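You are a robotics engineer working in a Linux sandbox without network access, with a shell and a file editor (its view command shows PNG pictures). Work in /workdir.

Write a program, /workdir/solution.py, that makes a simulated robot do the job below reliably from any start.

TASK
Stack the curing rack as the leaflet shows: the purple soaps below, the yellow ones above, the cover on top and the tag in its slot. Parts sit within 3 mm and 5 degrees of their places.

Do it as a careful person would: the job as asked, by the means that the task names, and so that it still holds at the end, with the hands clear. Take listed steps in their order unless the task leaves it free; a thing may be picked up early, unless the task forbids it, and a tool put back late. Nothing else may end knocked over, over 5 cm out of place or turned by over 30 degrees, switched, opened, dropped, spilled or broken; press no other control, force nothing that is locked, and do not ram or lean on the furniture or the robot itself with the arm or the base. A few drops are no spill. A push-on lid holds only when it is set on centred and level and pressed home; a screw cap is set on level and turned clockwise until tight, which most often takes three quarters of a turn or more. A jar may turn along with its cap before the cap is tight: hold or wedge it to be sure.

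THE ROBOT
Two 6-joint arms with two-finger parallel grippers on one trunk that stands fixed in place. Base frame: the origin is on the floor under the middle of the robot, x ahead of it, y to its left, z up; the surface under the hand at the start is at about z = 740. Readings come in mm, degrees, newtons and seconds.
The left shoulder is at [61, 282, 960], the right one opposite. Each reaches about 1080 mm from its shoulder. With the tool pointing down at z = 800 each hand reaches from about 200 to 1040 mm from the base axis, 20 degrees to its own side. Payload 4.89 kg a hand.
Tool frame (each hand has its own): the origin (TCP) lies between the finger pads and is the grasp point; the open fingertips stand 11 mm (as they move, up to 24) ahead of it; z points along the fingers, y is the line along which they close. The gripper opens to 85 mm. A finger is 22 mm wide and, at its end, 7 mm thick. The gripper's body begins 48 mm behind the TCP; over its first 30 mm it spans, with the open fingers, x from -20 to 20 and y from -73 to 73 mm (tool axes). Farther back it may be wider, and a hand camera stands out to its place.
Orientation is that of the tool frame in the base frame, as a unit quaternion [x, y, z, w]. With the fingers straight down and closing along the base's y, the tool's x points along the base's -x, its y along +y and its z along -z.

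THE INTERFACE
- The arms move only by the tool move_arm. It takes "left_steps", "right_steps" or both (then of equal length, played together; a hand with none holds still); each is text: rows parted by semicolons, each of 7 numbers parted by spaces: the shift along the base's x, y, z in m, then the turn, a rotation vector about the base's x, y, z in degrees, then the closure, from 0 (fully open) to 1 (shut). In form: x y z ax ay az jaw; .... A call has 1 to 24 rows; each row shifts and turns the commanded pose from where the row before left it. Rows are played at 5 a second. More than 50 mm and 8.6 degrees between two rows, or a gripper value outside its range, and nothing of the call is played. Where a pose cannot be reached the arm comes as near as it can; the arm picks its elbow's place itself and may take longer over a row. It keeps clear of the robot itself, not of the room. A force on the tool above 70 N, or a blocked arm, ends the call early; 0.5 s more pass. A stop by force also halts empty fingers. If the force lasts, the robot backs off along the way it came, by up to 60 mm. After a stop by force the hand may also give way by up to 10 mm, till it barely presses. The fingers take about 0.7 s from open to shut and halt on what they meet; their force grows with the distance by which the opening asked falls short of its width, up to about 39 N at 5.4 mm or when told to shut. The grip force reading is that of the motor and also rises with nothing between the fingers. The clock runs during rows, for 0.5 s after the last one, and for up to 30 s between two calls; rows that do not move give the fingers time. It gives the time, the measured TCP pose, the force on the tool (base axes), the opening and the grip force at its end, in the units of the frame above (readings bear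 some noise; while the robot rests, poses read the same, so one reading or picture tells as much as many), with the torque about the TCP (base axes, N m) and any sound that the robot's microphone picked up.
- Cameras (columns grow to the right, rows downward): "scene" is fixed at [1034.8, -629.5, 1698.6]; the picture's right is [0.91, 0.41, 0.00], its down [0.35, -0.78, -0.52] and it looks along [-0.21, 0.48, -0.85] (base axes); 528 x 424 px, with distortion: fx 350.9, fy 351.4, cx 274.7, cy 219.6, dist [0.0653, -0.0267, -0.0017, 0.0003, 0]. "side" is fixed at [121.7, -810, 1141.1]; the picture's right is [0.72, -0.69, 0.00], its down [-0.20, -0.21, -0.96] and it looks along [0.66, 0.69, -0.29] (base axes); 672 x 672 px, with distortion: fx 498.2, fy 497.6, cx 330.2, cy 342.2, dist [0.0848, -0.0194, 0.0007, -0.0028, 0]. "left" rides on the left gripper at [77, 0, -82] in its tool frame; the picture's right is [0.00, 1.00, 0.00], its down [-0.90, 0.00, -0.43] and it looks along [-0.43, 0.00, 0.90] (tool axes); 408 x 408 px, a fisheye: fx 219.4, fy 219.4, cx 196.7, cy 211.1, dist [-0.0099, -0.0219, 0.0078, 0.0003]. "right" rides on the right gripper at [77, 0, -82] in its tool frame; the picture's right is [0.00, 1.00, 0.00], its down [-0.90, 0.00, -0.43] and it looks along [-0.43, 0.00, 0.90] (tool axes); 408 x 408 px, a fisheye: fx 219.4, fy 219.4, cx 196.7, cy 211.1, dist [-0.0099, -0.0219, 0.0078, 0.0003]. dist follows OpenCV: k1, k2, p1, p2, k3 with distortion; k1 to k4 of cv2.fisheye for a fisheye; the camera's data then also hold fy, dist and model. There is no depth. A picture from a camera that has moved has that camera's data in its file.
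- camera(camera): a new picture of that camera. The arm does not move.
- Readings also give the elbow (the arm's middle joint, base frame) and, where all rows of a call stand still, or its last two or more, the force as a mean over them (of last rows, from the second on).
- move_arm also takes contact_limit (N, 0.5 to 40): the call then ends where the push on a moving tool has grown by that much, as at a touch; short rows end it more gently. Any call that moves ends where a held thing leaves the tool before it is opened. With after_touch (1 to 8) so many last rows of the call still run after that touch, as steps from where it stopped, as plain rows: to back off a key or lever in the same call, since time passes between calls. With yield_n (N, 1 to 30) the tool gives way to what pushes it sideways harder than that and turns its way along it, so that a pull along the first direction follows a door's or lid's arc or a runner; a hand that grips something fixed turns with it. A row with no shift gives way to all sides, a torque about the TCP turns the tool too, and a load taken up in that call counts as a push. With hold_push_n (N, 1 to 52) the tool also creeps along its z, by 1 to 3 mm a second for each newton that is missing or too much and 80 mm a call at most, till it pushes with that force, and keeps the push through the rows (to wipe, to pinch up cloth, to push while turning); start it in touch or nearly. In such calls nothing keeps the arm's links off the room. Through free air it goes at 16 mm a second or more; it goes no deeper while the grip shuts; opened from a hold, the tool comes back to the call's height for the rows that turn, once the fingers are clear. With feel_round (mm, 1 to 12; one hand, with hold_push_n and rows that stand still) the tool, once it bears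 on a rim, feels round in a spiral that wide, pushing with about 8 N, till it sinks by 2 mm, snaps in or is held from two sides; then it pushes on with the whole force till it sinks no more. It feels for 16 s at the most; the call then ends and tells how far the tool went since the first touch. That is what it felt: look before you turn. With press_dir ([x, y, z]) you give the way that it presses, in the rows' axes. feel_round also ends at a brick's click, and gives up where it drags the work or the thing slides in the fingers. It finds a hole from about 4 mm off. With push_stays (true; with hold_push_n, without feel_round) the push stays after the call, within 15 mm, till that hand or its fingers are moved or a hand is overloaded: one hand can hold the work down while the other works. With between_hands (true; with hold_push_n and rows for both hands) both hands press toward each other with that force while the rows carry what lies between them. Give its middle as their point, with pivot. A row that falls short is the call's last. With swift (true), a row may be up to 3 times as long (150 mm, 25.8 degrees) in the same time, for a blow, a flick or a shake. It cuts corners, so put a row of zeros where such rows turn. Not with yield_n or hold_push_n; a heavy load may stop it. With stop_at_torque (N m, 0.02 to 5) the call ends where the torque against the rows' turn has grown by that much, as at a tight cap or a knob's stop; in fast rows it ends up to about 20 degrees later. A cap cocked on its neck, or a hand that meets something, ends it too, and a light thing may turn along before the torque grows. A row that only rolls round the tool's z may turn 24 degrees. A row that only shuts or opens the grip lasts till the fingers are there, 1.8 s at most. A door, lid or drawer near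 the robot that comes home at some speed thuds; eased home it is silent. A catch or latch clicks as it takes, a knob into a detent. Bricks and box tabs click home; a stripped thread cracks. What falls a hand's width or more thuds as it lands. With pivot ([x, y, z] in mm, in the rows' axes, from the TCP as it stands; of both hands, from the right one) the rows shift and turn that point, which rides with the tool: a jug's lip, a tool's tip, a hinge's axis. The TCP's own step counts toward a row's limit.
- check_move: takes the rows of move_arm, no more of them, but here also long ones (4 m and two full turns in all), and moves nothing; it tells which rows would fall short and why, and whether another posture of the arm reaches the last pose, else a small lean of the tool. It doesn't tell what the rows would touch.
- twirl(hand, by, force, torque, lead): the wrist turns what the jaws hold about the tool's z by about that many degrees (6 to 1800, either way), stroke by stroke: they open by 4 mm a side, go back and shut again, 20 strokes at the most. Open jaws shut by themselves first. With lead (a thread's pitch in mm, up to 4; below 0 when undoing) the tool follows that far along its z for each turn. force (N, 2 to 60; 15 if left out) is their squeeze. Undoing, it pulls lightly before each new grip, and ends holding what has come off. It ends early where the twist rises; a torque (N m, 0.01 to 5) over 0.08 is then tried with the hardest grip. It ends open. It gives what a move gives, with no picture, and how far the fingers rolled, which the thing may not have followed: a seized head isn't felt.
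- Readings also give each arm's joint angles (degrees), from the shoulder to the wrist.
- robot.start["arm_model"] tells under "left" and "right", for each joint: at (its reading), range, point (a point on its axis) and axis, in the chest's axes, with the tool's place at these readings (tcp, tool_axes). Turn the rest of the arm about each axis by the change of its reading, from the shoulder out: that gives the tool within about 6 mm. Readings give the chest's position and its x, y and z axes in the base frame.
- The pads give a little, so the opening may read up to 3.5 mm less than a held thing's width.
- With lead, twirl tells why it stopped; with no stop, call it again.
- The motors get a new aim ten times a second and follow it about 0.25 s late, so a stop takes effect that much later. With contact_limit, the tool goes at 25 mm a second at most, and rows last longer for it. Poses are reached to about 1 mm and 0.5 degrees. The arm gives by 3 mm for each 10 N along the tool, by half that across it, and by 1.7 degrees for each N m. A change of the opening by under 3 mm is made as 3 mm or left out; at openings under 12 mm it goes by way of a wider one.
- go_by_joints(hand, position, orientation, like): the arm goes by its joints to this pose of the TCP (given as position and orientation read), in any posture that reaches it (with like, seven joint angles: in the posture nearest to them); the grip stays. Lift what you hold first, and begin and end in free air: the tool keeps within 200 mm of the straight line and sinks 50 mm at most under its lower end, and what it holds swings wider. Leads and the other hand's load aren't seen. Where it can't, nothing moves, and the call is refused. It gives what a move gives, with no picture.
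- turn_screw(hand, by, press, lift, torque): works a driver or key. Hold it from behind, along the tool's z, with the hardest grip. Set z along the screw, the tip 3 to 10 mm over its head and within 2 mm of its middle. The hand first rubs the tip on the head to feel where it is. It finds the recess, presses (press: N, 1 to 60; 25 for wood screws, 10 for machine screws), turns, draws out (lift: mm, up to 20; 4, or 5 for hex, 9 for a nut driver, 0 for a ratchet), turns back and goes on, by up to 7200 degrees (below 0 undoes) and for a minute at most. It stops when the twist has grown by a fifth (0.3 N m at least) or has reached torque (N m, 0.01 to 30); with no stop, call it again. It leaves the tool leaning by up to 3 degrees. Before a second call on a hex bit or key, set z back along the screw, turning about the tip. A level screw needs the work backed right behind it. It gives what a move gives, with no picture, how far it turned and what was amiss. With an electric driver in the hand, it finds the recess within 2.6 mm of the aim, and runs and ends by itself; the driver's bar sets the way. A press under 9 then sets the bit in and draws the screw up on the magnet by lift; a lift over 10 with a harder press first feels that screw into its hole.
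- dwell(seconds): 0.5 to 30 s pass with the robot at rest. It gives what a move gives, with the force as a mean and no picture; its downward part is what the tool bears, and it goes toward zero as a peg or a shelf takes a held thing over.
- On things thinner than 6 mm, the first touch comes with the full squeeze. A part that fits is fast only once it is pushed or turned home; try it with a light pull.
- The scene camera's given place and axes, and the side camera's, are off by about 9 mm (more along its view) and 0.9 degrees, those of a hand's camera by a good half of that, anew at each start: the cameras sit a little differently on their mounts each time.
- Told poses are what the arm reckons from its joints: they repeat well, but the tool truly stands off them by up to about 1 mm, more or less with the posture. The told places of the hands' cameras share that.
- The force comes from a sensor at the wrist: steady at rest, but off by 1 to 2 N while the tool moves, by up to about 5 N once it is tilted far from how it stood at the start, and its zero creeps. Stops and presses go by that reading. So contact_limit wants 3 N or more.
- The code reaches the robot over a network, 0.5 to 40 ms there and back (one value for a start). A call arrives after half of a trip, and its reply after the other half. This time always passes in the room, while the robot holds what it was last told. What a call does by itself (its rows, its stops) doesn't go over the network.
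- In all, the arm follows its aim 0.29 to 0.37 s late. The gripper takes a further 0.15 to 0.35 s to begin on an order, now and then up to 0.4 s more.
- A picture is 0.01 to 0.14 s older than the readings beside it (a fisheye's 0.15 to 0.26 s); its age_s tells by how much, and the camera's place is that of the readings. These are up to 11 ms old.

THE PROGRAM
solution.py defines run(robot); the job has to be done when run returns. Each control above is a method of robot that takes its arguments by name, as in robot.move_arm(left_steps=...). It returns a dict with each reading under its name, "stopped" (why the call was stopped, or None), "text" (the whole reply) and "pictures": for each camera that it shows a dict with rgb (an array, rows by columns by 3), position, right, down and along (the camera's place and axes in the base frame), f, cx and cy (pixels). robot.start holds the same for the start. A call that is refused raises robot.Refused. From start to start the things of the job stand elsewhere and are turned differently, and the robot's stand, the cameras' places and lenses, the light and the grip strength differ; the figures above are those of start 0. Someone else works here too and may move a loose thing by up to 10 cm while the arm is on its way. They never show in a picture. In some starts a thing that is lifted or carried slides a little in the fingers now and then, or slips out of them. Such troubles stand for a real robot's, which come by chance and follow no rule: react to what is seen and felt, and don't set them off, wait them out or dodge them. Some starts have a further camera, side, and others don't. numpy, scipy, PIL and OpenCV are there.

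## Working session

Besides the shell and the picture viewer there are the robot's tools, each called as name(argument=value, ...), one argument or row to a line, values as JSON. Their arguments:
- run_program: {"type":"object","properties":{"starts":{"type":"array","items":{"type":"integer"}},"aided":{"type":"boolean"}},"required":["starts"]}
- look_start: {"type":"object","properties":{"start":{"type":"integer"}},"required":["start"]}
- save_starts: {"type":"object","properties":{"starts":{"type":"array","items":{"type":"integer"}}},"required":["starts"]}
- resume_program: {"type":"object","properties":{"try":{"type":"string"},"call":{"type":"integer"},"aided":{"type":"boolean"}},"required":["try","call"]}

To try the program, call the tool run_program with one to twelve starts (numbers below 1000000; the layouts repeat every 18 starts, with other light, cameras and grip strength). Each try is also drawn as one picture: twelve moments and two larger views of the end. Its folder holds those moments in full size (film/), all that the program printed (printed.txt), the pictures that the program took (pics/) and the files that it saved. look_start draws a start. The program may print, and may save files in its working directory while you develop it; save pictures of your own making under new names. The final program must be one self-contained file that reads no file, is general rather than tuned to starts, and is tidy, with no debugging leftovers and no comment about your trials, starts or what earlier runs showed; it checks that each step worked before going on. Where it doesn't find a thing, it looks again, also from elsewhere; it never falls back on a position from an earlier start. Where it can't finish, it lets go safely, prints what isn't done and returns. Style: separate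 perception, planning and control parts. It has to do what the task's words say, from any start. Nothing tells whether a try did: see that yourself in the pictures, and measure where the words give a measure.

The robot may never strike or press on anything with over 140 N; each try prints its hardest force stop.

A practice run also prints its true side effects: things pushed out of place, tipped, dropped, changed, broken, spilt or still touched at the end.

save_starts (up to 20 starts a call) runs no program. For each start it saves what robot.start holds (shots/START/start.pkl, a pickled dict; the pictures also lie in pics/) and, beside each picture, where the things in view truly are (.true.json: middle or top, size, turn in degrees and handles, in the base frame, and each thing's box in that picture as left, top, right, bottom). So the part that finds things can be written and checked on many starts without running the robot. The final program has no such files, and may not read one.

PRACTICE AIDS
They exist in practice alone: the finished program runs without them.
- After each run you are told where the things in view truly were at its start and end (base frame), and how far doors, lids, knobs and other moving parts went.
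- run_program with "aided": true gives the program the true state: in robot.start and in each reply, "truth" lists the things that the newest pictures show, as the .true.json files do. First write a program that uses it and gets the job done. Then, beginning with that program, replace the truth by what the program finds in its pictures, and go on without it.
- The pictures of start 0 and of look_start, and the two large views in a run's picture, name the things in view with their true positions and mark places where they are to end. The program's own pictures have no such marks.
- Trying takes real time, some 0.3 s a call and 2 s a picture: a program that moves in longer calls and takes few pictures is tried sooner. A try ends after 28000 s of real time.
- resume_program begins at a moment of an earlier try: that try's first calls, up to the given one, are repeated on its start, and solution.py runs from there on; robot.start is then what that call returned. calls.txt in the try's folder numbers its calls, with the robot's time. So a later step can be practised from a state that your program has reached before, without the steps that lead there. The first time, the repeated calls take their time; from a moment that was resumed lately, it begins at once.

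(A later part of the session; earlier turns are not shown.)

```bash
cd /workdir && sed -n 1,400p src/30_perception.py
```

```text
# ======================================================================================
# Perception: pictures in, poses of parts out
# ======================================================================================

MAT_HUE = (-0.22, -0.10)  # the logarithms of red and of blue over green


def ramp(values, low, high):
    return np.clip((values - low) / (high - low), 0, 1)


def sample(image, pixels):
    """The image's values between its pixels, zero outside of it."""
    flat = np.asarray(pixels, np.float32).reshape(-1, 2)
    padded = np.concatenate([flat, np.zeros((-len(flat) % 1024 + 1024, 2), np.float32)])
    values = cv2.remap(image, padded.reshape(-1, 1024, 2), None, cv2.INTER_LINEAR)
    return values.reshape(len(padded), -1)[:len(flat)].reshape(pixels.shape[:-1] + image.shape[2:])


def mat_pixels(red, blue, bright):
    """A mask of the pixels that show the mat: the greenest of the large areas, if its hue is about the mat's."""
    lit = (bright > 45) & (np.abs(red - MAT_HUE[0]) < 0.3) & (np.abs(blue - MAT_HUE[1]) < 0.3)
    if lit.sum() < 4000:
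        return np.zeros_like(lit)
    hue = np.sort(red[lit])[2000]
    for width in (0.06, 0.06, 0.06, 0.1):
        mat = lit & (np.abs(red - hue) < width)
        hue = np.median(red[mat])
    return mat & (hue < MAT_HUE[0] + 0.22)


def colour_maps(rgb, casts):
    """How much each pixel looks like each of the kit's colours.

    The mat gives the white balance; `casts` gathers what it has given in this camera's pictures.
    """
    smooth = cv2.GaussianBlur(rgb, (0, 0), 0.6)
    logs = np.log(smooth + 4)
    red, blue, bright = logs[..., 0] - logs[..., 1], logs[..., 2] - logs[..., 1], smooth.max(2)
    mat, level = mat_pixels(red, blue, bright), 110.0
    if mat.sum() > 2000:
        casts.append((np.median(red[mat]) - MAT_HUE[0], np.median(blue[mat]) - MAT_HUE[1]))
        level = np.median(bright[mat])
    if casts:
        red, blue = (hue - cast for hue, cast in zip((red, blue), np.median(casts, 0)))
    lit, warm = ramp(bright, 0.15 * level, 0.3 * level), ramp(red, -0.12, -0.04)
    maps = np.empty((GREEN + 1,) + red.shape, np.float32)
    maps[RED] = lit * ramp(red + 0.3 * blue, 0.16, 0.26) * ramp(-blue, -0.1, 0.0)
    teal = lit * ramp(-red, 0.29, 0.39) * ramp(blue, -0.35, -0.2)
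    maps[TEAL] = cv2.morphologyEx(teal, cv2.MORPH_CLOSE, np.ones((9, 9)))
    maps[PURPLE] = lit * warm * ramp(blue, -0.02, 0.1) * ramp(bright, 0.35 * level, 0.55 * level)
    maps[YELLOW] = lit * warm * ramp(-blue - 2.2 * red, 0.12, 0.35) * ramp(-blue, 0.18, 0.3)
    maps[GREEN] = lit * (1 - warm) * ramp(blue, -0.35, -0.25) * (1 - maps[TEAL])
    return maps


class Mount:
    """How a camera truly sits against where it is told to be, and the colour casts of its pictures."""

    def __init__(self):
        self.error = np.zeros(6)
        self.calibrated = False
        self.casts = []

    def pose(self, error=None):
        error = self.error if error is None else error
        return frame(error[:3], turn(error[3:]))


class View:
    """One picture. For a hand's camera it also knows where the hand's own fingers hide things."""

    FIELD = np.radians(59.0)

    def __init__(self, picture, mount, tool=None, opening=FULL_OPENING):
        axes = np.column_stack([picture["right"], picture["down"], picture["along"]])
        self.told = frame(picture["position"], Rotation.from_matrix(axes).as_matrix())
        self.mount, self.tool = mount, tool
        self.focal = np.array([picture["f"], picture.get("fy", picture["f"])], float)
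        self.centre = np.array([picture["cx"], picture["cy"]], float)
        self.fisheye = picture.get("model") == "fisheye"
        self.lens = np.concatenate([np.ravel(picture.get("dist", [])), np.zeros(5)])[:5]
        rgb = np.asarray(picture["rgb"], np.float32)
        self.colours = colour_maps(rgb, mount.casts)
        self.tones = cv2.GaussianBlur(np.sqrt(rgb + 10), (0, 0), 0.7)
        self.own = Boxes.join([] if tool is None else [fingers(round(opening)).at(tool), PALM.at(tool)])

    @property
    def pose(self):
        return self.told @ self.mount.pose()

    @property
    def eye(self):
        return self.pose[:3, 3]

    def project(self, points, pose=None):
        """The pixels of points; far outside the picture for those that are out of view."""
        pose = self.pose if pose is None else pose
        local = (points - pose[:3, 3]) @ pose[:3, :3]
        off_axis = np.maximum(norm(local[..., :2]), 1e-9)
        angle = np.arctan2(off_axis, local[..., 2])
        k = self.lens
        if self.fisheye:
            s = angle ** 2
            radius = angle * (1 + s * (k[0] + s * (k[1] + s * (k[2] + s * k[3]))))
        else:
            s = np.tan(np.minimum(angle, 0.9)) ** 2
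            radius = np.where(angle < 0.9, np.sqrt(s) * (1 + s * (k[0] + s * (k[1] + s * k[4]))), 10.0)
        return self.centre + self.focal * local[..., :2] * (radius / off_axis)[..., None]

    def rays(self, step):
        """The directions of every so many pixels of a hand camera's picture."""
        height, width = self.tones.shape[:2]
        grid = np.stack(np.meshgrid(np.arange(0, width, step), np.arange(0, height, step)), -1) + (step - 1) / 2
        flat, angles = (grid - self.centre) / self.focal, np.linspace(0, 1.4, 100)
        angle = np.interp(norm(flat), angles * np.polyval([*self.lens[3::-1], 1], angles ** 2), angles)[..., None]
        return np.concatenate([unit(flat) * np.sin(angle), np.cos(angle)], -1) @ self.pose[:3, :3].T

    def covers(self, points, margin=2.0):
        """Which points lie in the picture and are not behind the hand's own fingers."""
        pixels, rays = self.project(points), unit(points - self.eye)
        size = np.array(self.tones.shape[1::-1])
        inside = (pixels > 3).all(1) & (pixels < size - 4).all(1) & (rays @ self.pose[:3, 2] > np.cos(self.FIELD))
        hidden = self.own.grown(margin).cast(self.eye, rays, np.zeros(len(self.own.half), bool))[0]
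        return inside & (hidden > norm(points - self.eye))

    def open_area(self):
        """A mask of the pixels that show the room and not the hand."""
        height, width = self.tones.shape[:2]
        mask = np.ones((height, width), np.float32)
        if self.tool is not None:
            pixels = np.stack(np.meshgrid(np.arange(width), np.arange(height)), -1)
            mask[norm((pixels - self.centre) / self.focal) > self.FIELD - 0.03] = 0
            weights = np.linspace(0, 1, 5)[:, None, None, None]
            for corners in self.own.grown(3.0).corners().reshape(-1, 8, 3):
                points = (corners[:, None] * weights + corners * (1 - weights)).reshape(-1, 3)
                cv2.fillConvexPoly(mask, cv2.convexHull(self.project(points).astype(np.int32)), 0)
        return mask


class Scene:
    """Parts gathered for casting rays at them."""

    def __init__(self, parts):
        self.boxes = Boxes.join(part.shape.boxes.at(part.pose) for part in parts)
        self.round = np.concatenate([part.shape.round for part in parts])
        self.colours = np.concatenate([part.shape.colours for part in parts] + [[-1]])

    def cast(self, eye, points):
        """Depth, colour and normal of what is first met on the way to each point."""
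        depth, which, normal = self.boxes.cast(eye, unit(points - eye), self.round)
        return np.minimum(depth, 1e4), self.colours[which], normal


def visible_edges(part, view, others):
    """The points of a part's edges that a view should show, the ways across them in the picture,
    and whether the part's tell-tale colour begins there (1), ends there (-1) or neither (0)."""
    eye = view.eye
    outline = part.shape.outline(apply(inverse(part.pose), eye))
    outline = outline[view.covers(apply(part.pose, outline[:, 0]))]
    points, tangents = apply(part.pose, outline[:, 0]), outline[:, 1] @ part.pose[:3, :3].T
    distance = norm(points - eye)
    sideways = np.cross(tangents, unit(points - eye))
    aside = unit(sideways) * (0.7 * distance / view.focal[0])[:, None]
    scene = Scene([part] + [other for other in others if other is not part])
    one, other = scene.cast(eye, points + aside), scene.cast(eye, points - aside)
    differs = (one[1] != other[1]) | ((one[2] * other[2]).sum(1) < 0.9) | (np.abs(one[0] - other[0]) > 12)
    keep = differs & (scene.cast(eye, points)[0] > distance - 0.8) & (norm(sideways) > 0.25)
    pixels = view.project(points)
    across = unit(view.project(points + 0.1 * tangents) - pixels)[:, ::-1] * (1, -1)
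    across *= np.sign((across * (view.project(points + aside) - pixels)).sum(1))[:, None]
    begins = (one[1] == part.shape.key).astype(int) - (other[1] == part.shape.key)
    return part.shape.rounded(outline[keep], apply(inverse(part.pose), eye)), across[keep], begins[keep]


class Trace:
    """The contrast that a view shows along lines across the expected edges of a part.

    Neighbouring lines err alike, so all of a view's lines together count as WORTH at the most.
    """

    STEP = 0.5
    WORTH = 40

    def __init__(self, part, view, others, reach):
        self.part, self.view = part, view
        self.local, self.across, begins = visible_edges(part, view, others)
        self.pixels = view.project(apply(part.pose, self.local))
        self.slack = np.maximum(0.8, 0.5 * view.focal[0] / norm(apply(part.pose, self.local) - view.eye))
        self.worth = np.full(len(self.local), self.WORTH / max(len(self.local), 100))
        self.offsets = np.arange(-reach - 0.5, reach + 0.6, self.STEP)
        steps = np.arange(-reach - 1.5, reach + 1.6, self.STEP)
        lines = self.pixels[:, None] + steps[:, None] * self.across[:, None]
        along = self.across[:, None, ::-1] * (1, -1)
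        tones = sum(sample(view.tones, lines + shift * along) for shift in (-1, 0, 1)) / 3
        self.contrast = norm(tones[:, 4:] - tones[:, :-4])
        lines, colour = lines[:, 2:-2], view.colours[part.shape.key]
        step = sample(colour, lines + 2 * self.across[:, None]) - sample(colour, lines - 2 * self.across[:, None])
        self.support = np.where(begins[:, None] != 0, 0.2 + 0.8 * ramp(begins[:, None] * step, 0.05, 0.4), 1.0)

    def offsets_for(self, pose, camera=None):
        """How far the edges would lie from where they were expected, for other poses."""
        return ((self.view.project(apply(pose, self.local), camera) - self.pixels) * self.across).sum(1)

    def peaks(self, reach):
        """The offset of the likeliest edge on each line, and a weight: zero where there is none."""
        before, at, after = self.contrast[:, :-2], self.contrast[:, 1:-1], self.contrast[:, 2:]
        offsets = self.offsets[1:-1]
        merit = self.support[:, 1:-1] * at * (at >= before) * (at > after) * np.exp(-(offsets / reach) ** 2)
        rows, best = np.arange(len(at)), merit.argmax(1)
        before, at, after = before[rows, best], at[rows, best], after[rows, best]
        fine = 0.5 * self.STEP * (before - after) / np.minimum(before + after - 2 * at, -1e-6)
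        weight = ramp(at, 0.25, 1.2) * self.support[rows, best + 1] * (merit[rows, best] > 0)
        return offsets[best] + np.clip(fine, -0.5, 0.5), weight


Fit = namedtuple("Fit", "pose share count")


def varied(pose, change, axes):
    return moved(pose, axes @ change[:3], axes @ change[3:])


def align(part, views, others, spread, axes):
    """Searches within the spread for the pose whose edges meet the most contrast."""
    traces = [Trace(part, view, others, 14) for view in views]
    contrast = np.concatenate([trace.contrast for trace in traces])
    if len(contrast) < 10:
        return part.pose
    merit = np.concatenate([trace.support for trace in traces]) * contrast / (contrast + 1.0)
    slopes = np.column_stack([np.concatenate([t.offsets_for(varied(part.pose, step, axes)) for t in traces])
                              for step in 0.1 * np.diag(spread)]) / 0.1
    rows = np.arange(len(merit))[::1 + len(merit) // 300]
    dice = np.random.default_rng(0)
    elite = np.zeros((1, 6))
    for width, blur in ((1.0, 3.0), (0.4, 2.0), (0.2, 1.0), (0.08, 0.5), (0.04, 0.5)):
        smooth = cv2.GaussianBlur(merit, (21, 1), blur)
        tries = np.concatenate([elite, elite[dice.integers(len(elite), size=900)] + width * dice.normal(size=(900, 6))])
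        columns = np.rint((tries @ slopes[rows].T - traces[0].offsets[0]) / Trace.STEP).astype(int)
        scores = smooth[rows, np.clip(columns, 0, merit.shape[1] - 1)].mean(1) - 0.002 * (tries ** 2).sum(1)
        elite = tries[np.argsort(-scores)[:12]]
    return varied(part.pose, elite[0] * spread, axes)


def fit(part, views, others, spread, axes=np.eye(3), search=True):
    """Fits a part to the edges in views. `spread`: how far off it may be, along and about the axes."""
    spread = np.asarray(spread, float)
    trial = Part(part.shape, part.pose)
    others = [other for other in others if other is not part]
    if search:
        trial.pose = align(trial, views, others, spread, axes)
    for reach in (2.5, 1.5, 1.2):
        traces = [Trace(trial, view, others, 3) for view in views]
        seen, weight = (np.concatenate(v) for v in zip(*(trace.peaks(reach) for trace in traces)))
        if len(seen) < 10:
            return Fit(part.pose, 0.0, len(seen))
        slopes = np.column_stack([np.concatenate([t.offsets_for(varied(trial.pose, step, axes)) for t in traces])
                                  for step in 0.01 * np.eye(6)]) / 0.01
        strayed = np.concatenate([axes.T @ v for v in difference(part.pose, trial.pose)])
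        change, worth = np.zeros(6), np.concatenate([trace.worth for trace in traces])
        for _ in range(6):
            trust = worth * weight / (1 + ((slopes @ change - seen) / (0.35 * reach)) ** 2) ** 2
            change = np.linalg.solve(slopes.T * trust @ slopes + np.diag(spread ** -2),
                                     slopes.T @ (trust * seen) - strayed / spread ** 2)
        trial.pose = varied(trial.pose, change, axes)
    slack = np.concatenate([trace.slack for trace in traces])
    return Fit(trial.pose, np.mean((np.abs(slopes @ change - seen) < slack) & (weight > 0.1)), len(seen))


def calibrate(mount, part, views):
    """Finds the mount's error and the pose of a part that lies level on the mat from views of it.

    Returns the share of the part's edges that the views then bear out.
    """
    level_ = frame((*part.position[:2], BENCH_HEIGHT + MAT_THICKNESS), turn(heading(part.pose[:3, 0]) * Z))
    spread, values = np.array([5, 5, 9, 0.5, 0.5, 0.5, 30, 30, 0.8, 0.15, 0.15, 5]), np.zeros(12)

    def misses(guess):
        camera, pose = mount.pose(guess[:6]), varied(level_, guess[6:], np.eye(3))
        return np.concatenate([trace.offsets_for(pose, trace.view.told @ camera) for trace in traces]) - seen

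    mount.error, part.pose = values[:6], level_
    for doubt in ((6, 6, 8, 0.7, 0.7, 2), (3, 3, 3, 0.4, 0.4, 1), (1, 1, 1, 0.2, 0.2, 0.3)):
        traces = [Trace(Part(part.shape, fit(part, [view], [], doubt).pose), view, [], 3) for view in views]
        seen, weight = (np.concatenate(v) for v in zip(*(trace.peaks(1.5) for trace in traces)))
        worth = np.concatenate([trace.worth for trace in traces])
        for tolerance in (10.0, 5.0, 3.0, 2.0, 1.5, 1.5):
            miss = misses(values)
            slopes = np.column_stack([misses(values + step) - miss for step in 0.01 * np.eye(12)]) / 0.01
            trust = worth * weight / (1 + (miss / tolerance) ** 2) ** 2
            values = values - np.linalg.solve(slopes.T * trust @ slopes + np.diag(spread ** -2),
                                              slopes.T @ (trust * miss) + values / spread ** 2)
        mount.error, part.pose = values[:6], varied(level_, values[6:], np.eye(3))
    return np.mean((np.abs(misses(values)) < 1.0) & (weight > 0.1))


def colour_shown(part, views, others):
    """How much of its colour the views show at the part's visible marks: those on it and those beside it."""
    shape, shown = part.shape, ([], [])
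    alone, scene = Scene([part]), Scene([part] + [other for other in others if other is not part])
    for view in views:
        for marks, values in zip((shape.inside, shape.beside), shown):
            points = apply(part.pose, marks)
            points = points[view.covers(points)]
            depth, colour, _ = scene.cast(view.eye, points)
            expected = colour == shape.key
            if marks is shape.inside:
                expected &= depth > alone.cast(view.eye, points)[0] - 0.1
            else:
                expected = ~expected
            values.extend(sample(view.colours[shape.key], view.project(points[expected])))
    return shown


def likeness(part, views, others):
    """How much more of its colour the views show on a part than beside it."""
    on, beside = colour_shown(part, views, others)
    return np.mean(on or [0]) - np.mean(beside or [0])


def gone(part, views, others):
    """Whether views that ought to show a part well show something else there."""
    on, beside = colour_shown(part, views, others)
    return len(on) >= 80 and np.mean(on) - np.mean(beside or [0]) < (0.05 if part.shape is TAG else 0.25)


class Volume:
    """The colours that views agree on, on a grid over the bench. Where one sees the mat, there is air."""

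    def __init__(self, views, pose, half, heights, step, farthest):
        self.pose, self.heights, self.step = pose, np.asarray(heights, float), step
        self.xs, self.ys = (np.arange(-h, h, step) for h in half)
        self.colours = np.zeros((GREEN + 1, len(heights), len(self.xs), len(self.ys)), np.float32)
        self.seen = np.zeros_like(self.colours[0])
        grid = np.stack(np.meshgrid(self.xs, self.ys, [0.0], indexing="ij"), -1)[:, :, 0]
        for level_, height in enumerate(heights):
            points, total, empty = apply(pose, grid + height * Z), 0.3, 0.0
            for view in views:
                pixels = view.project(points)
                weight = sample(view.open_area, pixels) * ramp(-norm(points - view.eye) / farthest, -1, -0.7)
                weight *= 0.4 if view.tool is None else 1.0
                total = total + weight
                shown = np.array([weight * sample(image, pixels) for image in view.colours])
                self.colours[:, level_] += shown
                empty = np.maximum(empty, shown[GREEN])
            self.colours[:, level_] /= total
            self.seen[level_] = 1 - 0.3 / total
            self.colours[[RED, PURPLE, YELLOW], level_] *= 1 - 0.8 * empty

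    def matches(self, colour, inside, beside, yaws, count, apart):
        """The best places for a pattern of points, as (score, pose); none nearer to another than `apart`."""
        pad = int(norm(np.concatenate([inside, beside])[:, :2]).max() / self.step) + 2
        layers = np.pad(self.colours[colour], ((0, 0), (pad, pad), (pad, pad)))
        rows, columns = len(self.xs), len(self.ys)
        scores = np.zeros((len(yaws), rows, columns), np.float32)
        for score, yaw in zip(scores, yaws):
            for points, sign in ((inside, 1), (beside, -1)):
                cells = np.rint(points @ turn(yaw * Z).T / self.step).astype(int) + pad
                levels = np.abs(points[:, 2:] - self.heights).argmin(1)
                total = np.zeros_like(score)
                for k, (i, j, _) in zip(levels, cells):
                    total += layers[k, i:i + rows, j:j + columns]
                score += sign * total / len(points)
        best, found = scores.max(0), []
        for _ in range(count):
            i, j = np.unravel_index(best.argmax(), best.shape)
            place = frame((self.xs[i], self.ys[j], 0), turn(yaws[scores[:, i, j].argmax()] * Z))
            found.append((best[i, j], self.pose @ place))
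            best[np.hypot(self.xs[:, None] - self.xs[i], self.ys - self.ys[j]) < apart] = -1
        return found


def find_mat(views):
    """The pose of the mat's middle with its x away from the robot, or None where it isn't seen.

    It is the rectangle within reach that holds the most green and is seen to have none round it.
    """
    volume = Volume(views, frame((700, 0, BENCH_HEIGHT + MAT_THICKNESS)), (650, 1100), [0], 6.0, 4000)
    green = 2 * volume.colours[GREEN, 0] - volume.seen[0]
    in_reach = np.hypot(volume.xs[:, None] + volume.pose[0, 3], volume.ys) < 1050
    offsets = volume.step * (np.indices((175, 175)).transpose(1, 2, 0) - 87)
    found = []
    for yaw in np.arange(-90, 90, 1.0):
        outside = (np.abs(offsets @ turn(yaw * Z)[:2, :2]) - MAT_HALF).max(2)
        on, beside = ramp(-outside, -3, 3), ramp(outside, -3, 3) * (outside < 50)
        pattern = (on / on.sum() - beside / beside.sum()).astype(np.float32)
        scores = in_reach * cv2.filter2D(green, -1, pattern, borderType=cv2.BORDER_CONSTANT)
        i, j = np.unravel_index(scores.argmax(), scores.shape)
        found.append((scores[i, j], volume.pose @ frame((volume.xs[i], volume.ys[j], 0), turn(yaw * Z))))
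    score, pose = max(found, key=lambda match: match[0])
    if score < 0.3:
        return None
    return pose if pose[:2, 0] @ pose[:2, 3] > 0 else pose @ HALF_TURNS[2]


def proposals(shape, volume):
    """Poses in which a kind of part may be resting in a volume, the likeliest first."""
    found, above = [], 1e3 * Z
    for stance in shape.stances:
```

```bash
cd /workdir && sed -n 400,771p src/30_perception.py
```

```text
    for stance in shape.stances:
        scene = Scene([Part(shape, stance)])
        inside, beside = apply(stance, shape.inside), apply(stance, shape.beside)
        inside = inside[scene.cast(above, inside)[1] == shape.key]
        depth, colour, _ = scene.cast(above, beside)
        beside = beside[((colour != shape.key) | (depth > norm(beside - above))) & (beside[:, 2] > 3)]
        whole = 360 if shape is BASE else 1 if shape is POST and stance[2, 2] > 0.9 else 180
        yaws = np.arange(0, whole, 4 if shape in DECKS else 10)
        found += [(score, pose @ stance)
                  for score, pose in volume.matches(shape.key, inside - 3 * Z, beside - 3 * Z, yaws, 30, 10)]
    found.sort(key=lambda match: -match[0])
    return [pose for score, pose in found if score > max(0.04, 0.35 * found[0][0])]


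class Surplus:
    """What views show of a colour, over the bench, beyond what the known things account for."""

    def __init__(self, views, bench, colour):
        scene, self.layers = Scene(bench.things() + [bench.mat, Part(WORKTOP, bench.mat.pose)]), []
        for view in views:
            rays, size = view.rays(2), view.tones.shape[1::-1]
            depth, met, _ = scene.cast(view.eye, view.eye + rays.reshape(-1, 3))
            depth, met = (cv2.resize(image.reshape(rays.shape[:2]).astype(np.float32), size,
                                     interpolation=cv2.INTER_NEAREST) for image in (depth, met == colour))
            shown = view.colours[colour]
            weight = view.open_area * (depth < 1000) * (1 - shown * cv2.dilate(met, np.ones((5, 5))))
            vote = shown - (1 - shown) * (0.5 + 0.5 * view.colours[GREEN])
            self.layers.append((view, np.dstack([vote * weight, weight, depth])))

    def near(self, point, count=8):
        """The same, from those views only that show a point from nearest."""
        few = copy.copy(self)
        showing = [layer for layer in self.layers if layer[0].covers(point[None])[0]]
        few.layers = sorted(showing, key=lambda layer: norm(layer[0].eye - point))[:count]
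        return few

    def _votes(self, points):
        """For each view: its vote on the colour at the points, that vote's weight, and the ways to its eye."""
        for view, layer in self.layers:
            vote, weight, depth = np.moveaxis(sample(layer, view.project(points)), -1, 0)
            ways = view.eye - points
            shown = norm(ways) < np.minimum(depth + 2, 600)
            yield shown * vote, shown * weight, ways

    def at(self, points):
        """Above zero where several views agree that the colour is at a point."""
        votes, total = np.full(len(points), -1.0), 1.0
        for vote, weight, _ in self._votes(points):
            votes, total = votes + vote - 0.5 * (weight - vote), total + weight
        return votes / total

    def covered(self, points, normals):
        """The votes of all the pixels that a surface would cover."""
        return sum((vote * np.maximum((ways * normals).sum(-1), 0) / norm(ways) ** 3).mean(-1)
                   for vote, _, ways in self._votes(points))


def tumbled_proposals(shape, surplus, mat, spots=3):
    """Poses, at any height and slant, that fit a kind of part into the largest surpluses of its colour."""
    grid = apply(mat.pose, np.mgrid[-220:240:6, -610:610:6, -6:230:6].reshape(3, -1).T)
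    values = surplus.at(grid)
    grid, values = grid[values > 0], values[values > 0]
    dice, found, reach = np.random.default_rng(0), [], 0.6 * shape.size.max()
    for _ in range(spots):
        if values.sum() < 1:
            break
        centres = grid[dice.choice(len(grid), 200, p=values / values.sum())]
        spot = max(centres, key=lambda centre: values @ (norm(grid - centre) < reach))
        inside = norm(grid - spot) < reach
        anchors = dice.choice(grid[inside], 24000 if shape in DECKS else 6000, p=values[inside] / values[inside].sum())
        found += settle(shape, surplus.near(spot), anchors, dice)
        grid, values = grid[~inside], values[~inside]
    return [pose for score, pose in sorted(found, key=lambda match: -match[0])]


def settle(shape, surplus, anchors, dice):
    """The best few unlike poses, as (score, pose), from a random search that begins at points of the part."""
    def scores(positions, turns, marks):
        points, normals = (array[:marks] @ np.swapaxes(turns, -1, -2) for array in (shape.skin, shape.normals))
        points = points + positions[..., None, :]
        return surplus.covered(points, normals) - (points[..., 2].min(-1) < BENCH_HEIGHT - 4)

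    turns = Rotation.from_quat(dice.normal(size=(len(anchors), 4)) * ((0.3, 0.3, 1, 1) if shape in DECKS else 1))
    positions, turns = anchors - turns.apply(dice.choice(shape.inside, len(anchors))), turns.as_matrix()
    marks = 80
    for count, width in ((120, 8.0), (60, 6.0), (30, 4.0), (20, 3.0), (16, 2.0), (12, 1.5), (12, 1.0)):
        best, marks = np.argsort(-scores(positions, turns, marks))[:count], 9600 // count
        steps = width * dice.normal(size=(count, 30, 6)) * (np.arange(30) > 0)[:, None]
        spins = Rotation.from_rotvec(steps[..., 3:].reshape(-1, 3) * 2.5 / shape.size.max()).as_matrix()
        positions, turns = positions[best, None] + steps[..., :3], spins.reshape(count, 30, 3, 3) @ turns[best, None]
        best = np.arange(count), scores(positions, turns, marks).argmax(1)
        positions, turns = positions[best], turns[best]
    kept = []
    for score, pose in sorted(zip(scores(positions, turns, marks), map(frame, positions, turns)), key=lambda m: -m[0]):
        if all(max(misfit(Part(shape, pose), other)) > 8 for _, other in kept):
            kept.append((score, pose))
    return kept[:4]


def best_views(part, views, count=6):
    """The views in which a part looks largest."""
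    def area(view):
        eye = apply(inverse(part.pose), view.eye)
        return np.abs(eye) @ (1 / part.shape.size) / norm(eye) ** 3

    showing = [view for view in views if view.covers(apply(part.pose, part.shape.inside[:40])).mean() > 0.4]
    return sorted(showing, key=area, reverse=True)[:count]


class Sighting(namedtuple("Sighting", "shape pose edges colour count")):
    """A fitted pose, and how well the part's edges and its colour bear it out."""

    @property
    def merit(self):
        return self.edges + self.colour / 2

    @property
    def convincing(self):
        return self.merit > 0.85 or (self.edges > (0.3 if self.shape is TAG else 0.52) and self.colour > 0.2)

    @property
    def plausible(self):
        """Whether it is good enough for a part that was expected just there; the tag's edge shows little colour."""
        return self.convincing or (self.edges > 0.3 and self.colour > 0.6) or (self.shape is TAG and self.edges > 0.45)


def sight(part, views, others, spread, axes=np.eye(3)):
    """Fits a part to views, from where it is believed to be and by a wider search, and keeps the better."""
    if not views:
        return Sighting(part.shape, part.pose, 0.0, 0.0, 0)
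    others = [other for other in others if other is not part]
    sightings = []
    for search_ in (False, True):
        pose, share, count = fit(part, views, others, spread, axes, search_)
        if part.shape is POST:
            pose = moved(part.pose, pose[:3, 3] - part.position, np.degrees(cross(part.pose[:3, 2], pose[:3, 2])))
        sightings.append(Sighting(part.shape, pose, share, likeness(Part(part.shape, pose), views, others), count))
    return max(sightings, key=lambda sighting: sighting.merit)


def resting_spread(shape):
    """How far a part may rest from a level pose that is roughly right."""
    tilt = 6.0 if shape in SOAPS else 1.5
    return (4, 4, 4, tilt, tilt, 3.0 if shape in DECKS else 6.0)


def has_room(part, others, overlap):
    """Whether a part overlaps none of the others by more than so many mm."""
    return part.hull().gap(Boxes.join(other.hull() for other in others), 1.0) > -overlap


def search(shape, wanted, volume, views, known):
    """Looks for so many parts of a kind, resting level, that are not among the known ones."""
    waiting, found = [Part(shape, pose) for pose in proposals(shape, volume)], []
    for _ in range(6):
        alike = [other for other in known + found if other.shape is shape]
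        waiting = [part for part in waiting if has_room(part, alike, 8.0)]
        batch, waiting = waiting[:wanted + 2], waiting[wanted + 2:]
        sightings = []
        for part in batch:
            chosen = best_views(part, views)
            part.pose = sight(part, chosen, known + found, resting_spread(shape)).pose
            sightings.append(sight(part, chosen, known + found, resting_spread(shape)))
        for sighting in sorted((s for s in sightings if s.convincing), key=lambda s: -s.merit):
            part = Part(shape, sighting.pose)
            if len(found) < wanted and has_room(part, known + found, 3.0):
                found.append(part)
        if len(found) == wanted:
            break
    return found


def sight_tumbled(part, views, others):
    """Fits a part that may lie at any slant, from a rough pose."""
    for spread in (4.0, 2.5, 1.5):
        slant = 100 * spread / part.shape.size.max()
        seen = sight(part, best_views(part, views), others, (spread, spread, spread, slant, slant, slant))
        part = Part(part.shape, seen.pose)
    return seen


def search_tumbled(shape, bench, views):
    """Looks for one more part of a kind, at any height and slant."""
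    poses = tumbled_proposals(shape, Surplus(views, bench, shape.key), bench.mat)[:8]
    sightings = [sight_tumbled(Part(shape, pose), views, bench.things()) for pose in poses]
    for seen in sorted(sightings, key=lambda seen: -seen.merit):
        part = Part(shape, seen.pose)
        if seen.convincing and seen.edges > 0.58 and seen.count > 250 and has_room(part, bench.all(shape), 11.0):
            return part
    return None


def sight_at_rest(part, views, others, mat):
    """Fits a loose part; it is taken to lie level on the mat unless the views speak against that."""
    views, others = best_views(part, views), [other for other in others if other is not part]
    free = sight(part, views, others, np.array(resting_spread(part.shape)) / 2)
    axis = free.pose[:3, np.abs(free.pose[2, :3]).argmax()]
    level_ = moved(free.pose, spin=np.degrees(cross(axis * np.sign(axis[2]), Z)))
    level_ = moved(level_, (mat.position[2] - part.shape.hull.at(level_).corners()[:, 2].min()) * Z)
    flat = sight(Part(part.shape, level_), views, others, (2, 2, 0.1, 0.02, 0.02, 2))
    return flat if flat.merit > free.merit - (0.2 if part.shape is TAG else 0.06) else free


def sight_near(part, view, others, doubt):
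    """Fits a loose part in a near view; it lies as level as believed unless the view clearly speaks against that."""
    seen = sight(part, [view], others, (doubt, doubt, 0.5, 0.3, 0.3, 1.2 * doubt))
    if seen.edges > 0.7 or part.shape is TAG:
        return seen
    aslant = sight(part, [view], others, (doubt, doubt, 2, 3, 3, 1.2 * doubt))
    return aslant if aslant.edges > seen.edges + 0.2 else seen


def sight_in_hand(part, view, others):
    """Fits a held part, which can slide and swing between the pads; a soap can also sit cocked there.

    One view tells little of small slides, so the part is taken to lie as believed unless it clearly doesn't.
    """
    axes, others = view.tool[:3, :3], [other for other in others if other is not part]
    _, share, count = fit(part, [view], others, (0.6, 1.0, 0.6, 0.4, 0.3, 0.4), axes, search=False)
    still = Sighting(part.shape, part.pose, share, likeness(part, [view], others), count)
    if still.edges > 0.78:
        return still
    slid, turns = sight(part, [view], others, (5, 1.0, 5, 0.4, 1.0, 0.4), axes), Y
    if part.shape is not POST:
        swung = sight(part, [view], others, (5, 1.0, 5, 0.4, 6.0, 0.4), axes)
        slid = swung if swung.edges > slid.edges + 0.05 else slid
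    if part.shape in SOAPS:
        cocked = sight(part, [view], others, (3, 1.0, 3, 2.5, 1.0, 2.5), axes)
        slid, turns = (cocked, np.ones(3)) if cocked.edges > slid.edges + 0.2 else (slid, turns)
    shift, spin = (axes.T @ change for change in difference(part.pose, slid.pose))
    slid = slid._replace(pose=moved(part.pose, axes @ (shift * (1, 0, 1)), axes @ (spin * turns)))
    corners = part.shape.hull.corners()
    stride = norm(view.project(apply(slid.pose, corners)) - view.project(apply(part.pose, corners))).max()
    return slid if slid.edges > max(0.45, still.edges + 0.22) and stride > 2.5 else still


def stands_of(parts):
    """The holders that upright posts and an upright tag come in."""
    return [Part(HOLDERS[part.shape], part.pose @ (np.eye(4) if part.pose[2, 2] > 0 else HALF_TURNS[0]))
            for part in parts if part.shape in HOLDERS and abs(part.pose[2, 2]) > 0.95]


def orient_tag(tag, views, mat):
    """Turns the tag's pose so that its z points to the printed side, and its x away from the robot or down."""
    if tag.pose[2, 2] < 0.95:
        line = np.array([(0, y, z) for y in range(-28, 29, 2) for z in range(7, 17, 2)])
        upper, lower = (sum(sample(view.tones, view.project(apply(tag.pose, side * line))).mean()
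                            for view in best_views(tag, views, 3)) for side in (1, -1))
        tag.pose = tag.pose @ (HALF_TURNS[0] if lower > upper else np.eye(4))
    if tag.pose[:3, 0] @ (mat.pose[:3, 0] - 3 * Z) < 0:
        tag.pose = tag.pose @ HALF_TURNS[2]


def misfit(part, pose):
    """How far a part is from a pose, in mm and in degrees, whichever of its like sides is up."""
    if part.shape is POST:
        angle = np.degrees(np.arccos(min(1.0, abs(part.pose[:3, 2] @ pose[:3, 2]))))
    else:
        angle = min(norm(difference(part.pose, pose @ alike)[1]) for alike in part.shape.alike)
    return norm(part.position - pose[:3, 3]), angle


def astray(part, pose, doubt=0.0):
    """Whether a pose, measured with so many mm of doubt, lies too far from the place where a part belongs."""
    distance, angle = misfit(part, pose)
    return distance > 2.8 + doubt or angle > 4.5


def volume_over(bench, views, floor=0.0):
    return Volume(views, bench.mat.pose @ frame((60, 0, floor)), (330, 620), np.arange(-6, 97, 6), 3.0, 650)


def follow_mat(bench, views):
    """Fits the mat to near views of it."""
    mat, pose = bench.mat, find_mat(views)
    mat.pose = mat.pose if pose is None else pose
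    for spread in (12, 3):
        mat.pose = fit(mat, views[:12], [], (spread, spread, 1e-3, 1e-3, 1e-3, spread / 6)).pose


def follow_rack(bench, views):
    """Fits the rack by its top deck, and searches for it nearby if it has been moved."""
    deck = bench.top_deck()
    believed = deck.pose

    def fitted(pose):
        bench.shift(deck, min((pose @ alike for alike in deck.shape.alike),
                              key=lambda twin: norm(difference(believed, twin)[1])))
        for spread in (4, 1.5):
            seen = sight(deck, best_views(deck, views), bench.things(), (spread, spread, 0.5, 0.05, 0.05, spread / 2))
            bench.shift(deck, seen.pose)
        return seen

    best = fitted(believed)
    if not best.convincing:
        volume = volume_over(bench, views, believed[2, 3] - bench.mat.position[2])
        near = [pose for pose in proposals(deck.shape, volume) if norm(pose[:3, 3] - believed[:3, 3]) < 200]
        best = max([best] + [fitted(pose) for pose in near[:6]], key=lambda seen: seen.merit)
    bench.shift(deck, best.pose if best.convincing else believed)


def review_seats(bench, views, seats):
    """Empties those of the seats whose parts the views clearly show astray or gone, and returns them."""
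    emptied = []
    for seat in seats:
        part, others = bench.seated[seat], bench.things(without=[bench.seated[seat]])
        showing = best_views(part, views)
        if not showing:
            continue
        still = fit(part, showing, others, (0.8, 0.8, 0.5, 0.8, 0.8, 0.8), search=False)
        seen = sight(part, showing, others, (3, 3, 3, 3, 3, 3))
        if seen.edges < 0.5 and part.shape is not TAG:
            leaning = sight_tumbled(part, showing, others)
            seen = leaning if leaning.edges > 0.65 else seen
        if seen.convincing and seen.count > 100 and seen.edges > still.share + 0.2 and astray(part, seen.pose, 2.0):
            part.pose = seen.pose
            del bench.seated[seat]
        elif gone(part, showing, others) and still.share < 0.5:
            bench.forget(part)
        emptied += [] if seat in bench.seated else [seat]
    return emptied


def find_in_seats(bench, views):
    """Looks whether parts that are lacking have come to lie in the seats that wait for them."""
    for seat in bench.waiting():
        part = Part(seat.shape, bench.place_of(seat))
        if seat.shape in bench.lacking() and has_room(part, bench.loose(), 3.0):
            seen = sight(part, best_views(part, views), bench.things(), (1, 1, 1, 1, 1, 1))
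            if seen.convincing and seen.count > 250 and not astray(part, seen.pose, -0.8):
                bench.parts.append(part)
                bench.seated[seat] = part


def find_lacking(bench, views):
    """Searches for the parts that are lacking: first among those that rest level, then among the fallen."""
    volume, new = volume_over(bench, views), []
    for shape, count in bench.lacking().items():
        found = search(shape, count, volume, views, bench.parts)
        bench.parts += found
        new += found
    for part in new:
        others = bench.things() + stands_of(new)
        seen = sight_at_rest(part, views, others, bench.mat)
        aslant = sight_tumbled(part, views, others) if seen.edges < 0.7 else seen
        part.pose = (aslant if aslant.edges > seen.edges + 0.15 else seen).pose
    stands = [stand for stand in stands_of(new)
              if all(norm(stand.position - other.position) > 15 for other in bench.stands)]
    bench.stands = (bench.stands + stands)[:KIT[POST] + KIT[TAG]]
    for shape in bench.lacking() if bench.base else []:
        while shape in bench.lacking() and (part := search_tumbled(shape, bench, views)):
            bench.parts.append(part)


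def take_stock(bench, views):
    """Brings what is believed into line with the views, and searches for the parts that are lacking."""
    if bench.base:
        follow_rack(bench, views)
        review_seats(bench, views, bench.open_seats())
    for part in bench.loose():
        seen = sight_at_rest(part, views, bench.things(), bench.mat)
        part.pose = seen.pose
        if not seen.convincing:
            bench.forget(part)
    if bench.base:
        find_in_seats(bench, views)
    if bench.lacking():
        find_lacking(bench, views)
    for tag in bench.loose(TAG):
        orient_tag(tag, views, bench.mat)
```

```bash
cd /workdir && cat src/50_control.py; cat dev/build.sh; cat dev/brief.sh
```

```text
# ======================================================================================
# Control: one arm's motions and pictures
# ======================================================================================

class Arm:
    """Moves one hand, keeps track of its commanded pose and takes its pictures."""

    MOST_ROWS = 24

    def __init__(self, robot, hand):
        self.robot, self.hand, self.readings = robot, hand, robot.start
        chest = frame(robot.start["chest position"], np.array(robot.start["chest axes"], float).T)
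        self.kinematics = Kinematics(robot.start["arm_model"][hand], chest)
        self.mount = Mount()
        self.aim = self.tool
        self.closure = float(np.clip(1 - self.opening / FULL_OPENING, 0, 1))
        self.load, self.grip = None, None

    def reading(self, name):
        return np.array(self.readings[f"{self.hand}_{name}"], float)

    @property
    def tool(self):
        return frame(self.reading("position"), Rotation.from_quat(self.reading("orientation")).as_matrix())

    @property
    def opening(self):
        return float(self.reading("grip_width"))

    @property
    def shut(self):
        """Whether the fingers have closed on nothing."""
        return self.opening < 0.8

    def carry(self, part):
        """From now on the part goes with the hand, as it lies in it now."""
        self.load, self.grip = part, None if part is None else inverse(self.tool) @ part.pose

    def play(self, poses, **options):
        """Plays a row for each pose, more for a long step. Returns why the robot stopped early, or None."""
        marks = []
        for last, pose in zip([self.aim] + poses, poses):
            shift, spin = difference(last, pose)
            count = 1 + int(max(norm(shift) / 48, norm(spin) / 8.4))
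            marks += [between(last, pose, (n + 1) / count) for n in range(count)]
        for first in range(0, len(marks), self.MOST_ROWS):
            rows, aim = [], self.aim
            for mark in marks[first:first + self.MOST_ROWS]:
                shift, spin = difference(aim, mark)
                shift, spin = shift.round(1), spin.round(2)  # as finely as the robot takes them
                rows.append(" ".join(f"{value:.4f}" for value in (*shift / 1000, *spin, self.closure)))
                aim = moved(aim, shift, spin)
            try:
                self.readings = self.robot.move_arm(**{f"{self.hand}_steps": ";".join(rows)}, **options)
            except self.robot.Refused as refusal:
                raise Trouble(f"a move of the {self.hand} arm was refused: {refusal}")
            shift, spin = difference(aim, self.tool)
            stopped = self.readings["stopped"] or ("it fell short" if norm(shift) > 8 or norm(spin) > 4 else None)
            self.aim = self.tool if stopped else aim
            if self.load is not None:
                self.load.pose = self.tool @ self.grip
                if self.shut:
                    raise Trouble(f"the {self.load.shape.name} slipped out of the fingers")
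            if stopped:
                return stopped
        return None

    def follow(self, legs):
        """Travels along legs of closely spaced poses, easing in and out of each."""
        poses, last = [], self.aim
        for leg in legs:
            marks = [last] + leg
            count = int(np.ceil(len(leg) * (0.85 if self.load is None else 1.2))) + 1
            for share in np.linspace(0, 1, count + 1)[1:]:
                along = len(leg) * (1 - np.cos(np.pi * share)) / 2
                n = min(int(along), len(leg) - 1)
                poses.append(between(marks[n], marks[n + 1], along - n))
            last = leg[-1]
            poses.append(last)
        return self.play(poses + [last] * 2)

    def slide(self, goal, step=12.0, limit=None):
        """Goes straight to a pose, so many mm a row; with a limit it stops at a touch of that force."""
        shift, spin = difference(self.aim, goal)
        count = max(1, int(np.ceil(max(norm(shift) / step, norm(spin) / 3))))
        poses = [between(self.aim, goal, share) for share in np.linspace(0, 1, count + 1)[1:]]
        return self.play(poses + [goal] * 2, **({} if limit is None else {"contact_limit": limit}))

    def trim(self, goal):
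        """Takes out what the arm has fallen short of a pose."""
        shift, spin = difference(self.tool, goal)
        if norm(shift) > 0.35 or norm(spin) > 0.25:
            self.play([moved(self.aim, shift, spin)] * 3)

    def set_opening(self, opening):
        self.closure = float(np.clip((FULL_OPENING - opening) / 85.6, 0, 1)) if opening > 0 else 1.0
        self.play([self.aim] * 5)

    def holding_at(self, pose, shift=(0, 0, 0)):
        """The pose of the tool that brings its load to a pose, or to a shift from there."""
        return moved(pose, shift) @ inverse(self.grip)

    def view(self):
        picture = self.robot.camera(camera=self.hand)["pictures"][self.hand]
        return View(picture, self.mount, self.tool, self.opening)


class Crew:
    """Gets the two arms about among the things on the bench."""

    def __init__(self, arms, bench):
        self.arms, self.bench = arms, bench

    def other(self, arm):
        return next(other for other in self.arms.values() if other is not arm)

    def nearer(self, point):
        return min(self.arms.values(), key=lambda arm: norm((arm.kinematics.shoulder - point)[:2]))

    def space(self, arm):
        other = self.other(arm)
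        obstacles = Boxes.join([self.bench.obstacles([arm.load]), other.kinematics.body(other.tool, other.opening)])
        load = None if arm.load is None else arm.load.shape.hull.at(arm.grip)
        return Space(arm.kinematics, obstacles, gripper(round(arm.opening)), load)

    def way(self, arm, goal):
        """The legs of a free way to a pose, if need be by the arm's parking pose; None where there is none."""
        space, floor = self.space(arm), self.bench.safe_height()
        legs = space.way(arm.aim, goal, floor)
        if legs is None:
            home = parking(arm.kinematics, self.bench)
            out, back = space.way(arm.aim, home, floor), space.way(home, goal, floor)
            legs = None if out is None or back is None else out + back
        return legs

    def travel(self, arm, goal, legs=None):
        legs = legs or self.way(arm, goal)
        if legs is None:
            raise Trouble(f"the {arm.hand} arm has no free way")
        stopped = arm.follow(legs) if legs else None
        if stopped:
            raise Trouble(f"the {arm.hand} arm was stopped on its way: {stopped}")

    @staticmethod
    def slide(arm, goal, **options):
        stopped = arm.slide(goal, **options)
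        if stopped:
            raise Trouble(f"the {arm.hand} hand was stopped: {stopped}")

    def withdraw(self, arm):
        """Lifts a hand out from between the things."""
        space, up = self.space(arm), lifting_way(arm.aim)
        least = space.above(arm.aim, self.bench.safe_height() + 20) - arm.aim[2, 3]
        rises = (rise for rise in range(0, 150, 10) if rise >= least and space.gap(moved(arm.aim, rise * up)) >= 15)
        rise = next(rises, 100)
        if rise:
            arm.slide(moved(arm.aim, rise * up), step=8)

    def park(self, arm):
        pose = parking(arm.kinematics, self.bench)
        if max(map(norm, difference(arm.aim, pose))) > 10:
            self.travel(arm, pose)

    def look(self, arm, eye, target, **options):
        """A view of a target from about a place, or None where the arm has no such viewpoint."""
        pose = viewpoint(self.space(arm), arm.aim, eye, target, **options)
        legs = None if pose is None else self.way(arm, pose)
        if legs is None:
            return None
        self.travel(arm, pose, legs)
        return arm.view()


#!/bin/bash
cd /workdir; cat src/*.py > solution.py; [ "$1" = final ] || sed "s/@@INJECT@@/$(cat dev/inject.txt)/" dev/tail.py >> solution.py; python3 -c "import ast;ast.parse(open('solution.py').read())"; wc -l solution.py
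#!/bin/bash
# brief log: moves, slides, failed lowers, troubles
for r in "$@"; do echo "== $r"; grep -E "^(DROP|move|!!!|stock|calib|end|   (tumbled|lost|new|shifted|stop|sound))|SLID|False|gone\?" runs/$r/log.txt | sed -E 's/ +/ /g; s/\[ /[/g; s/ cpu[0-9]+//' | cut -c1-150; done
```

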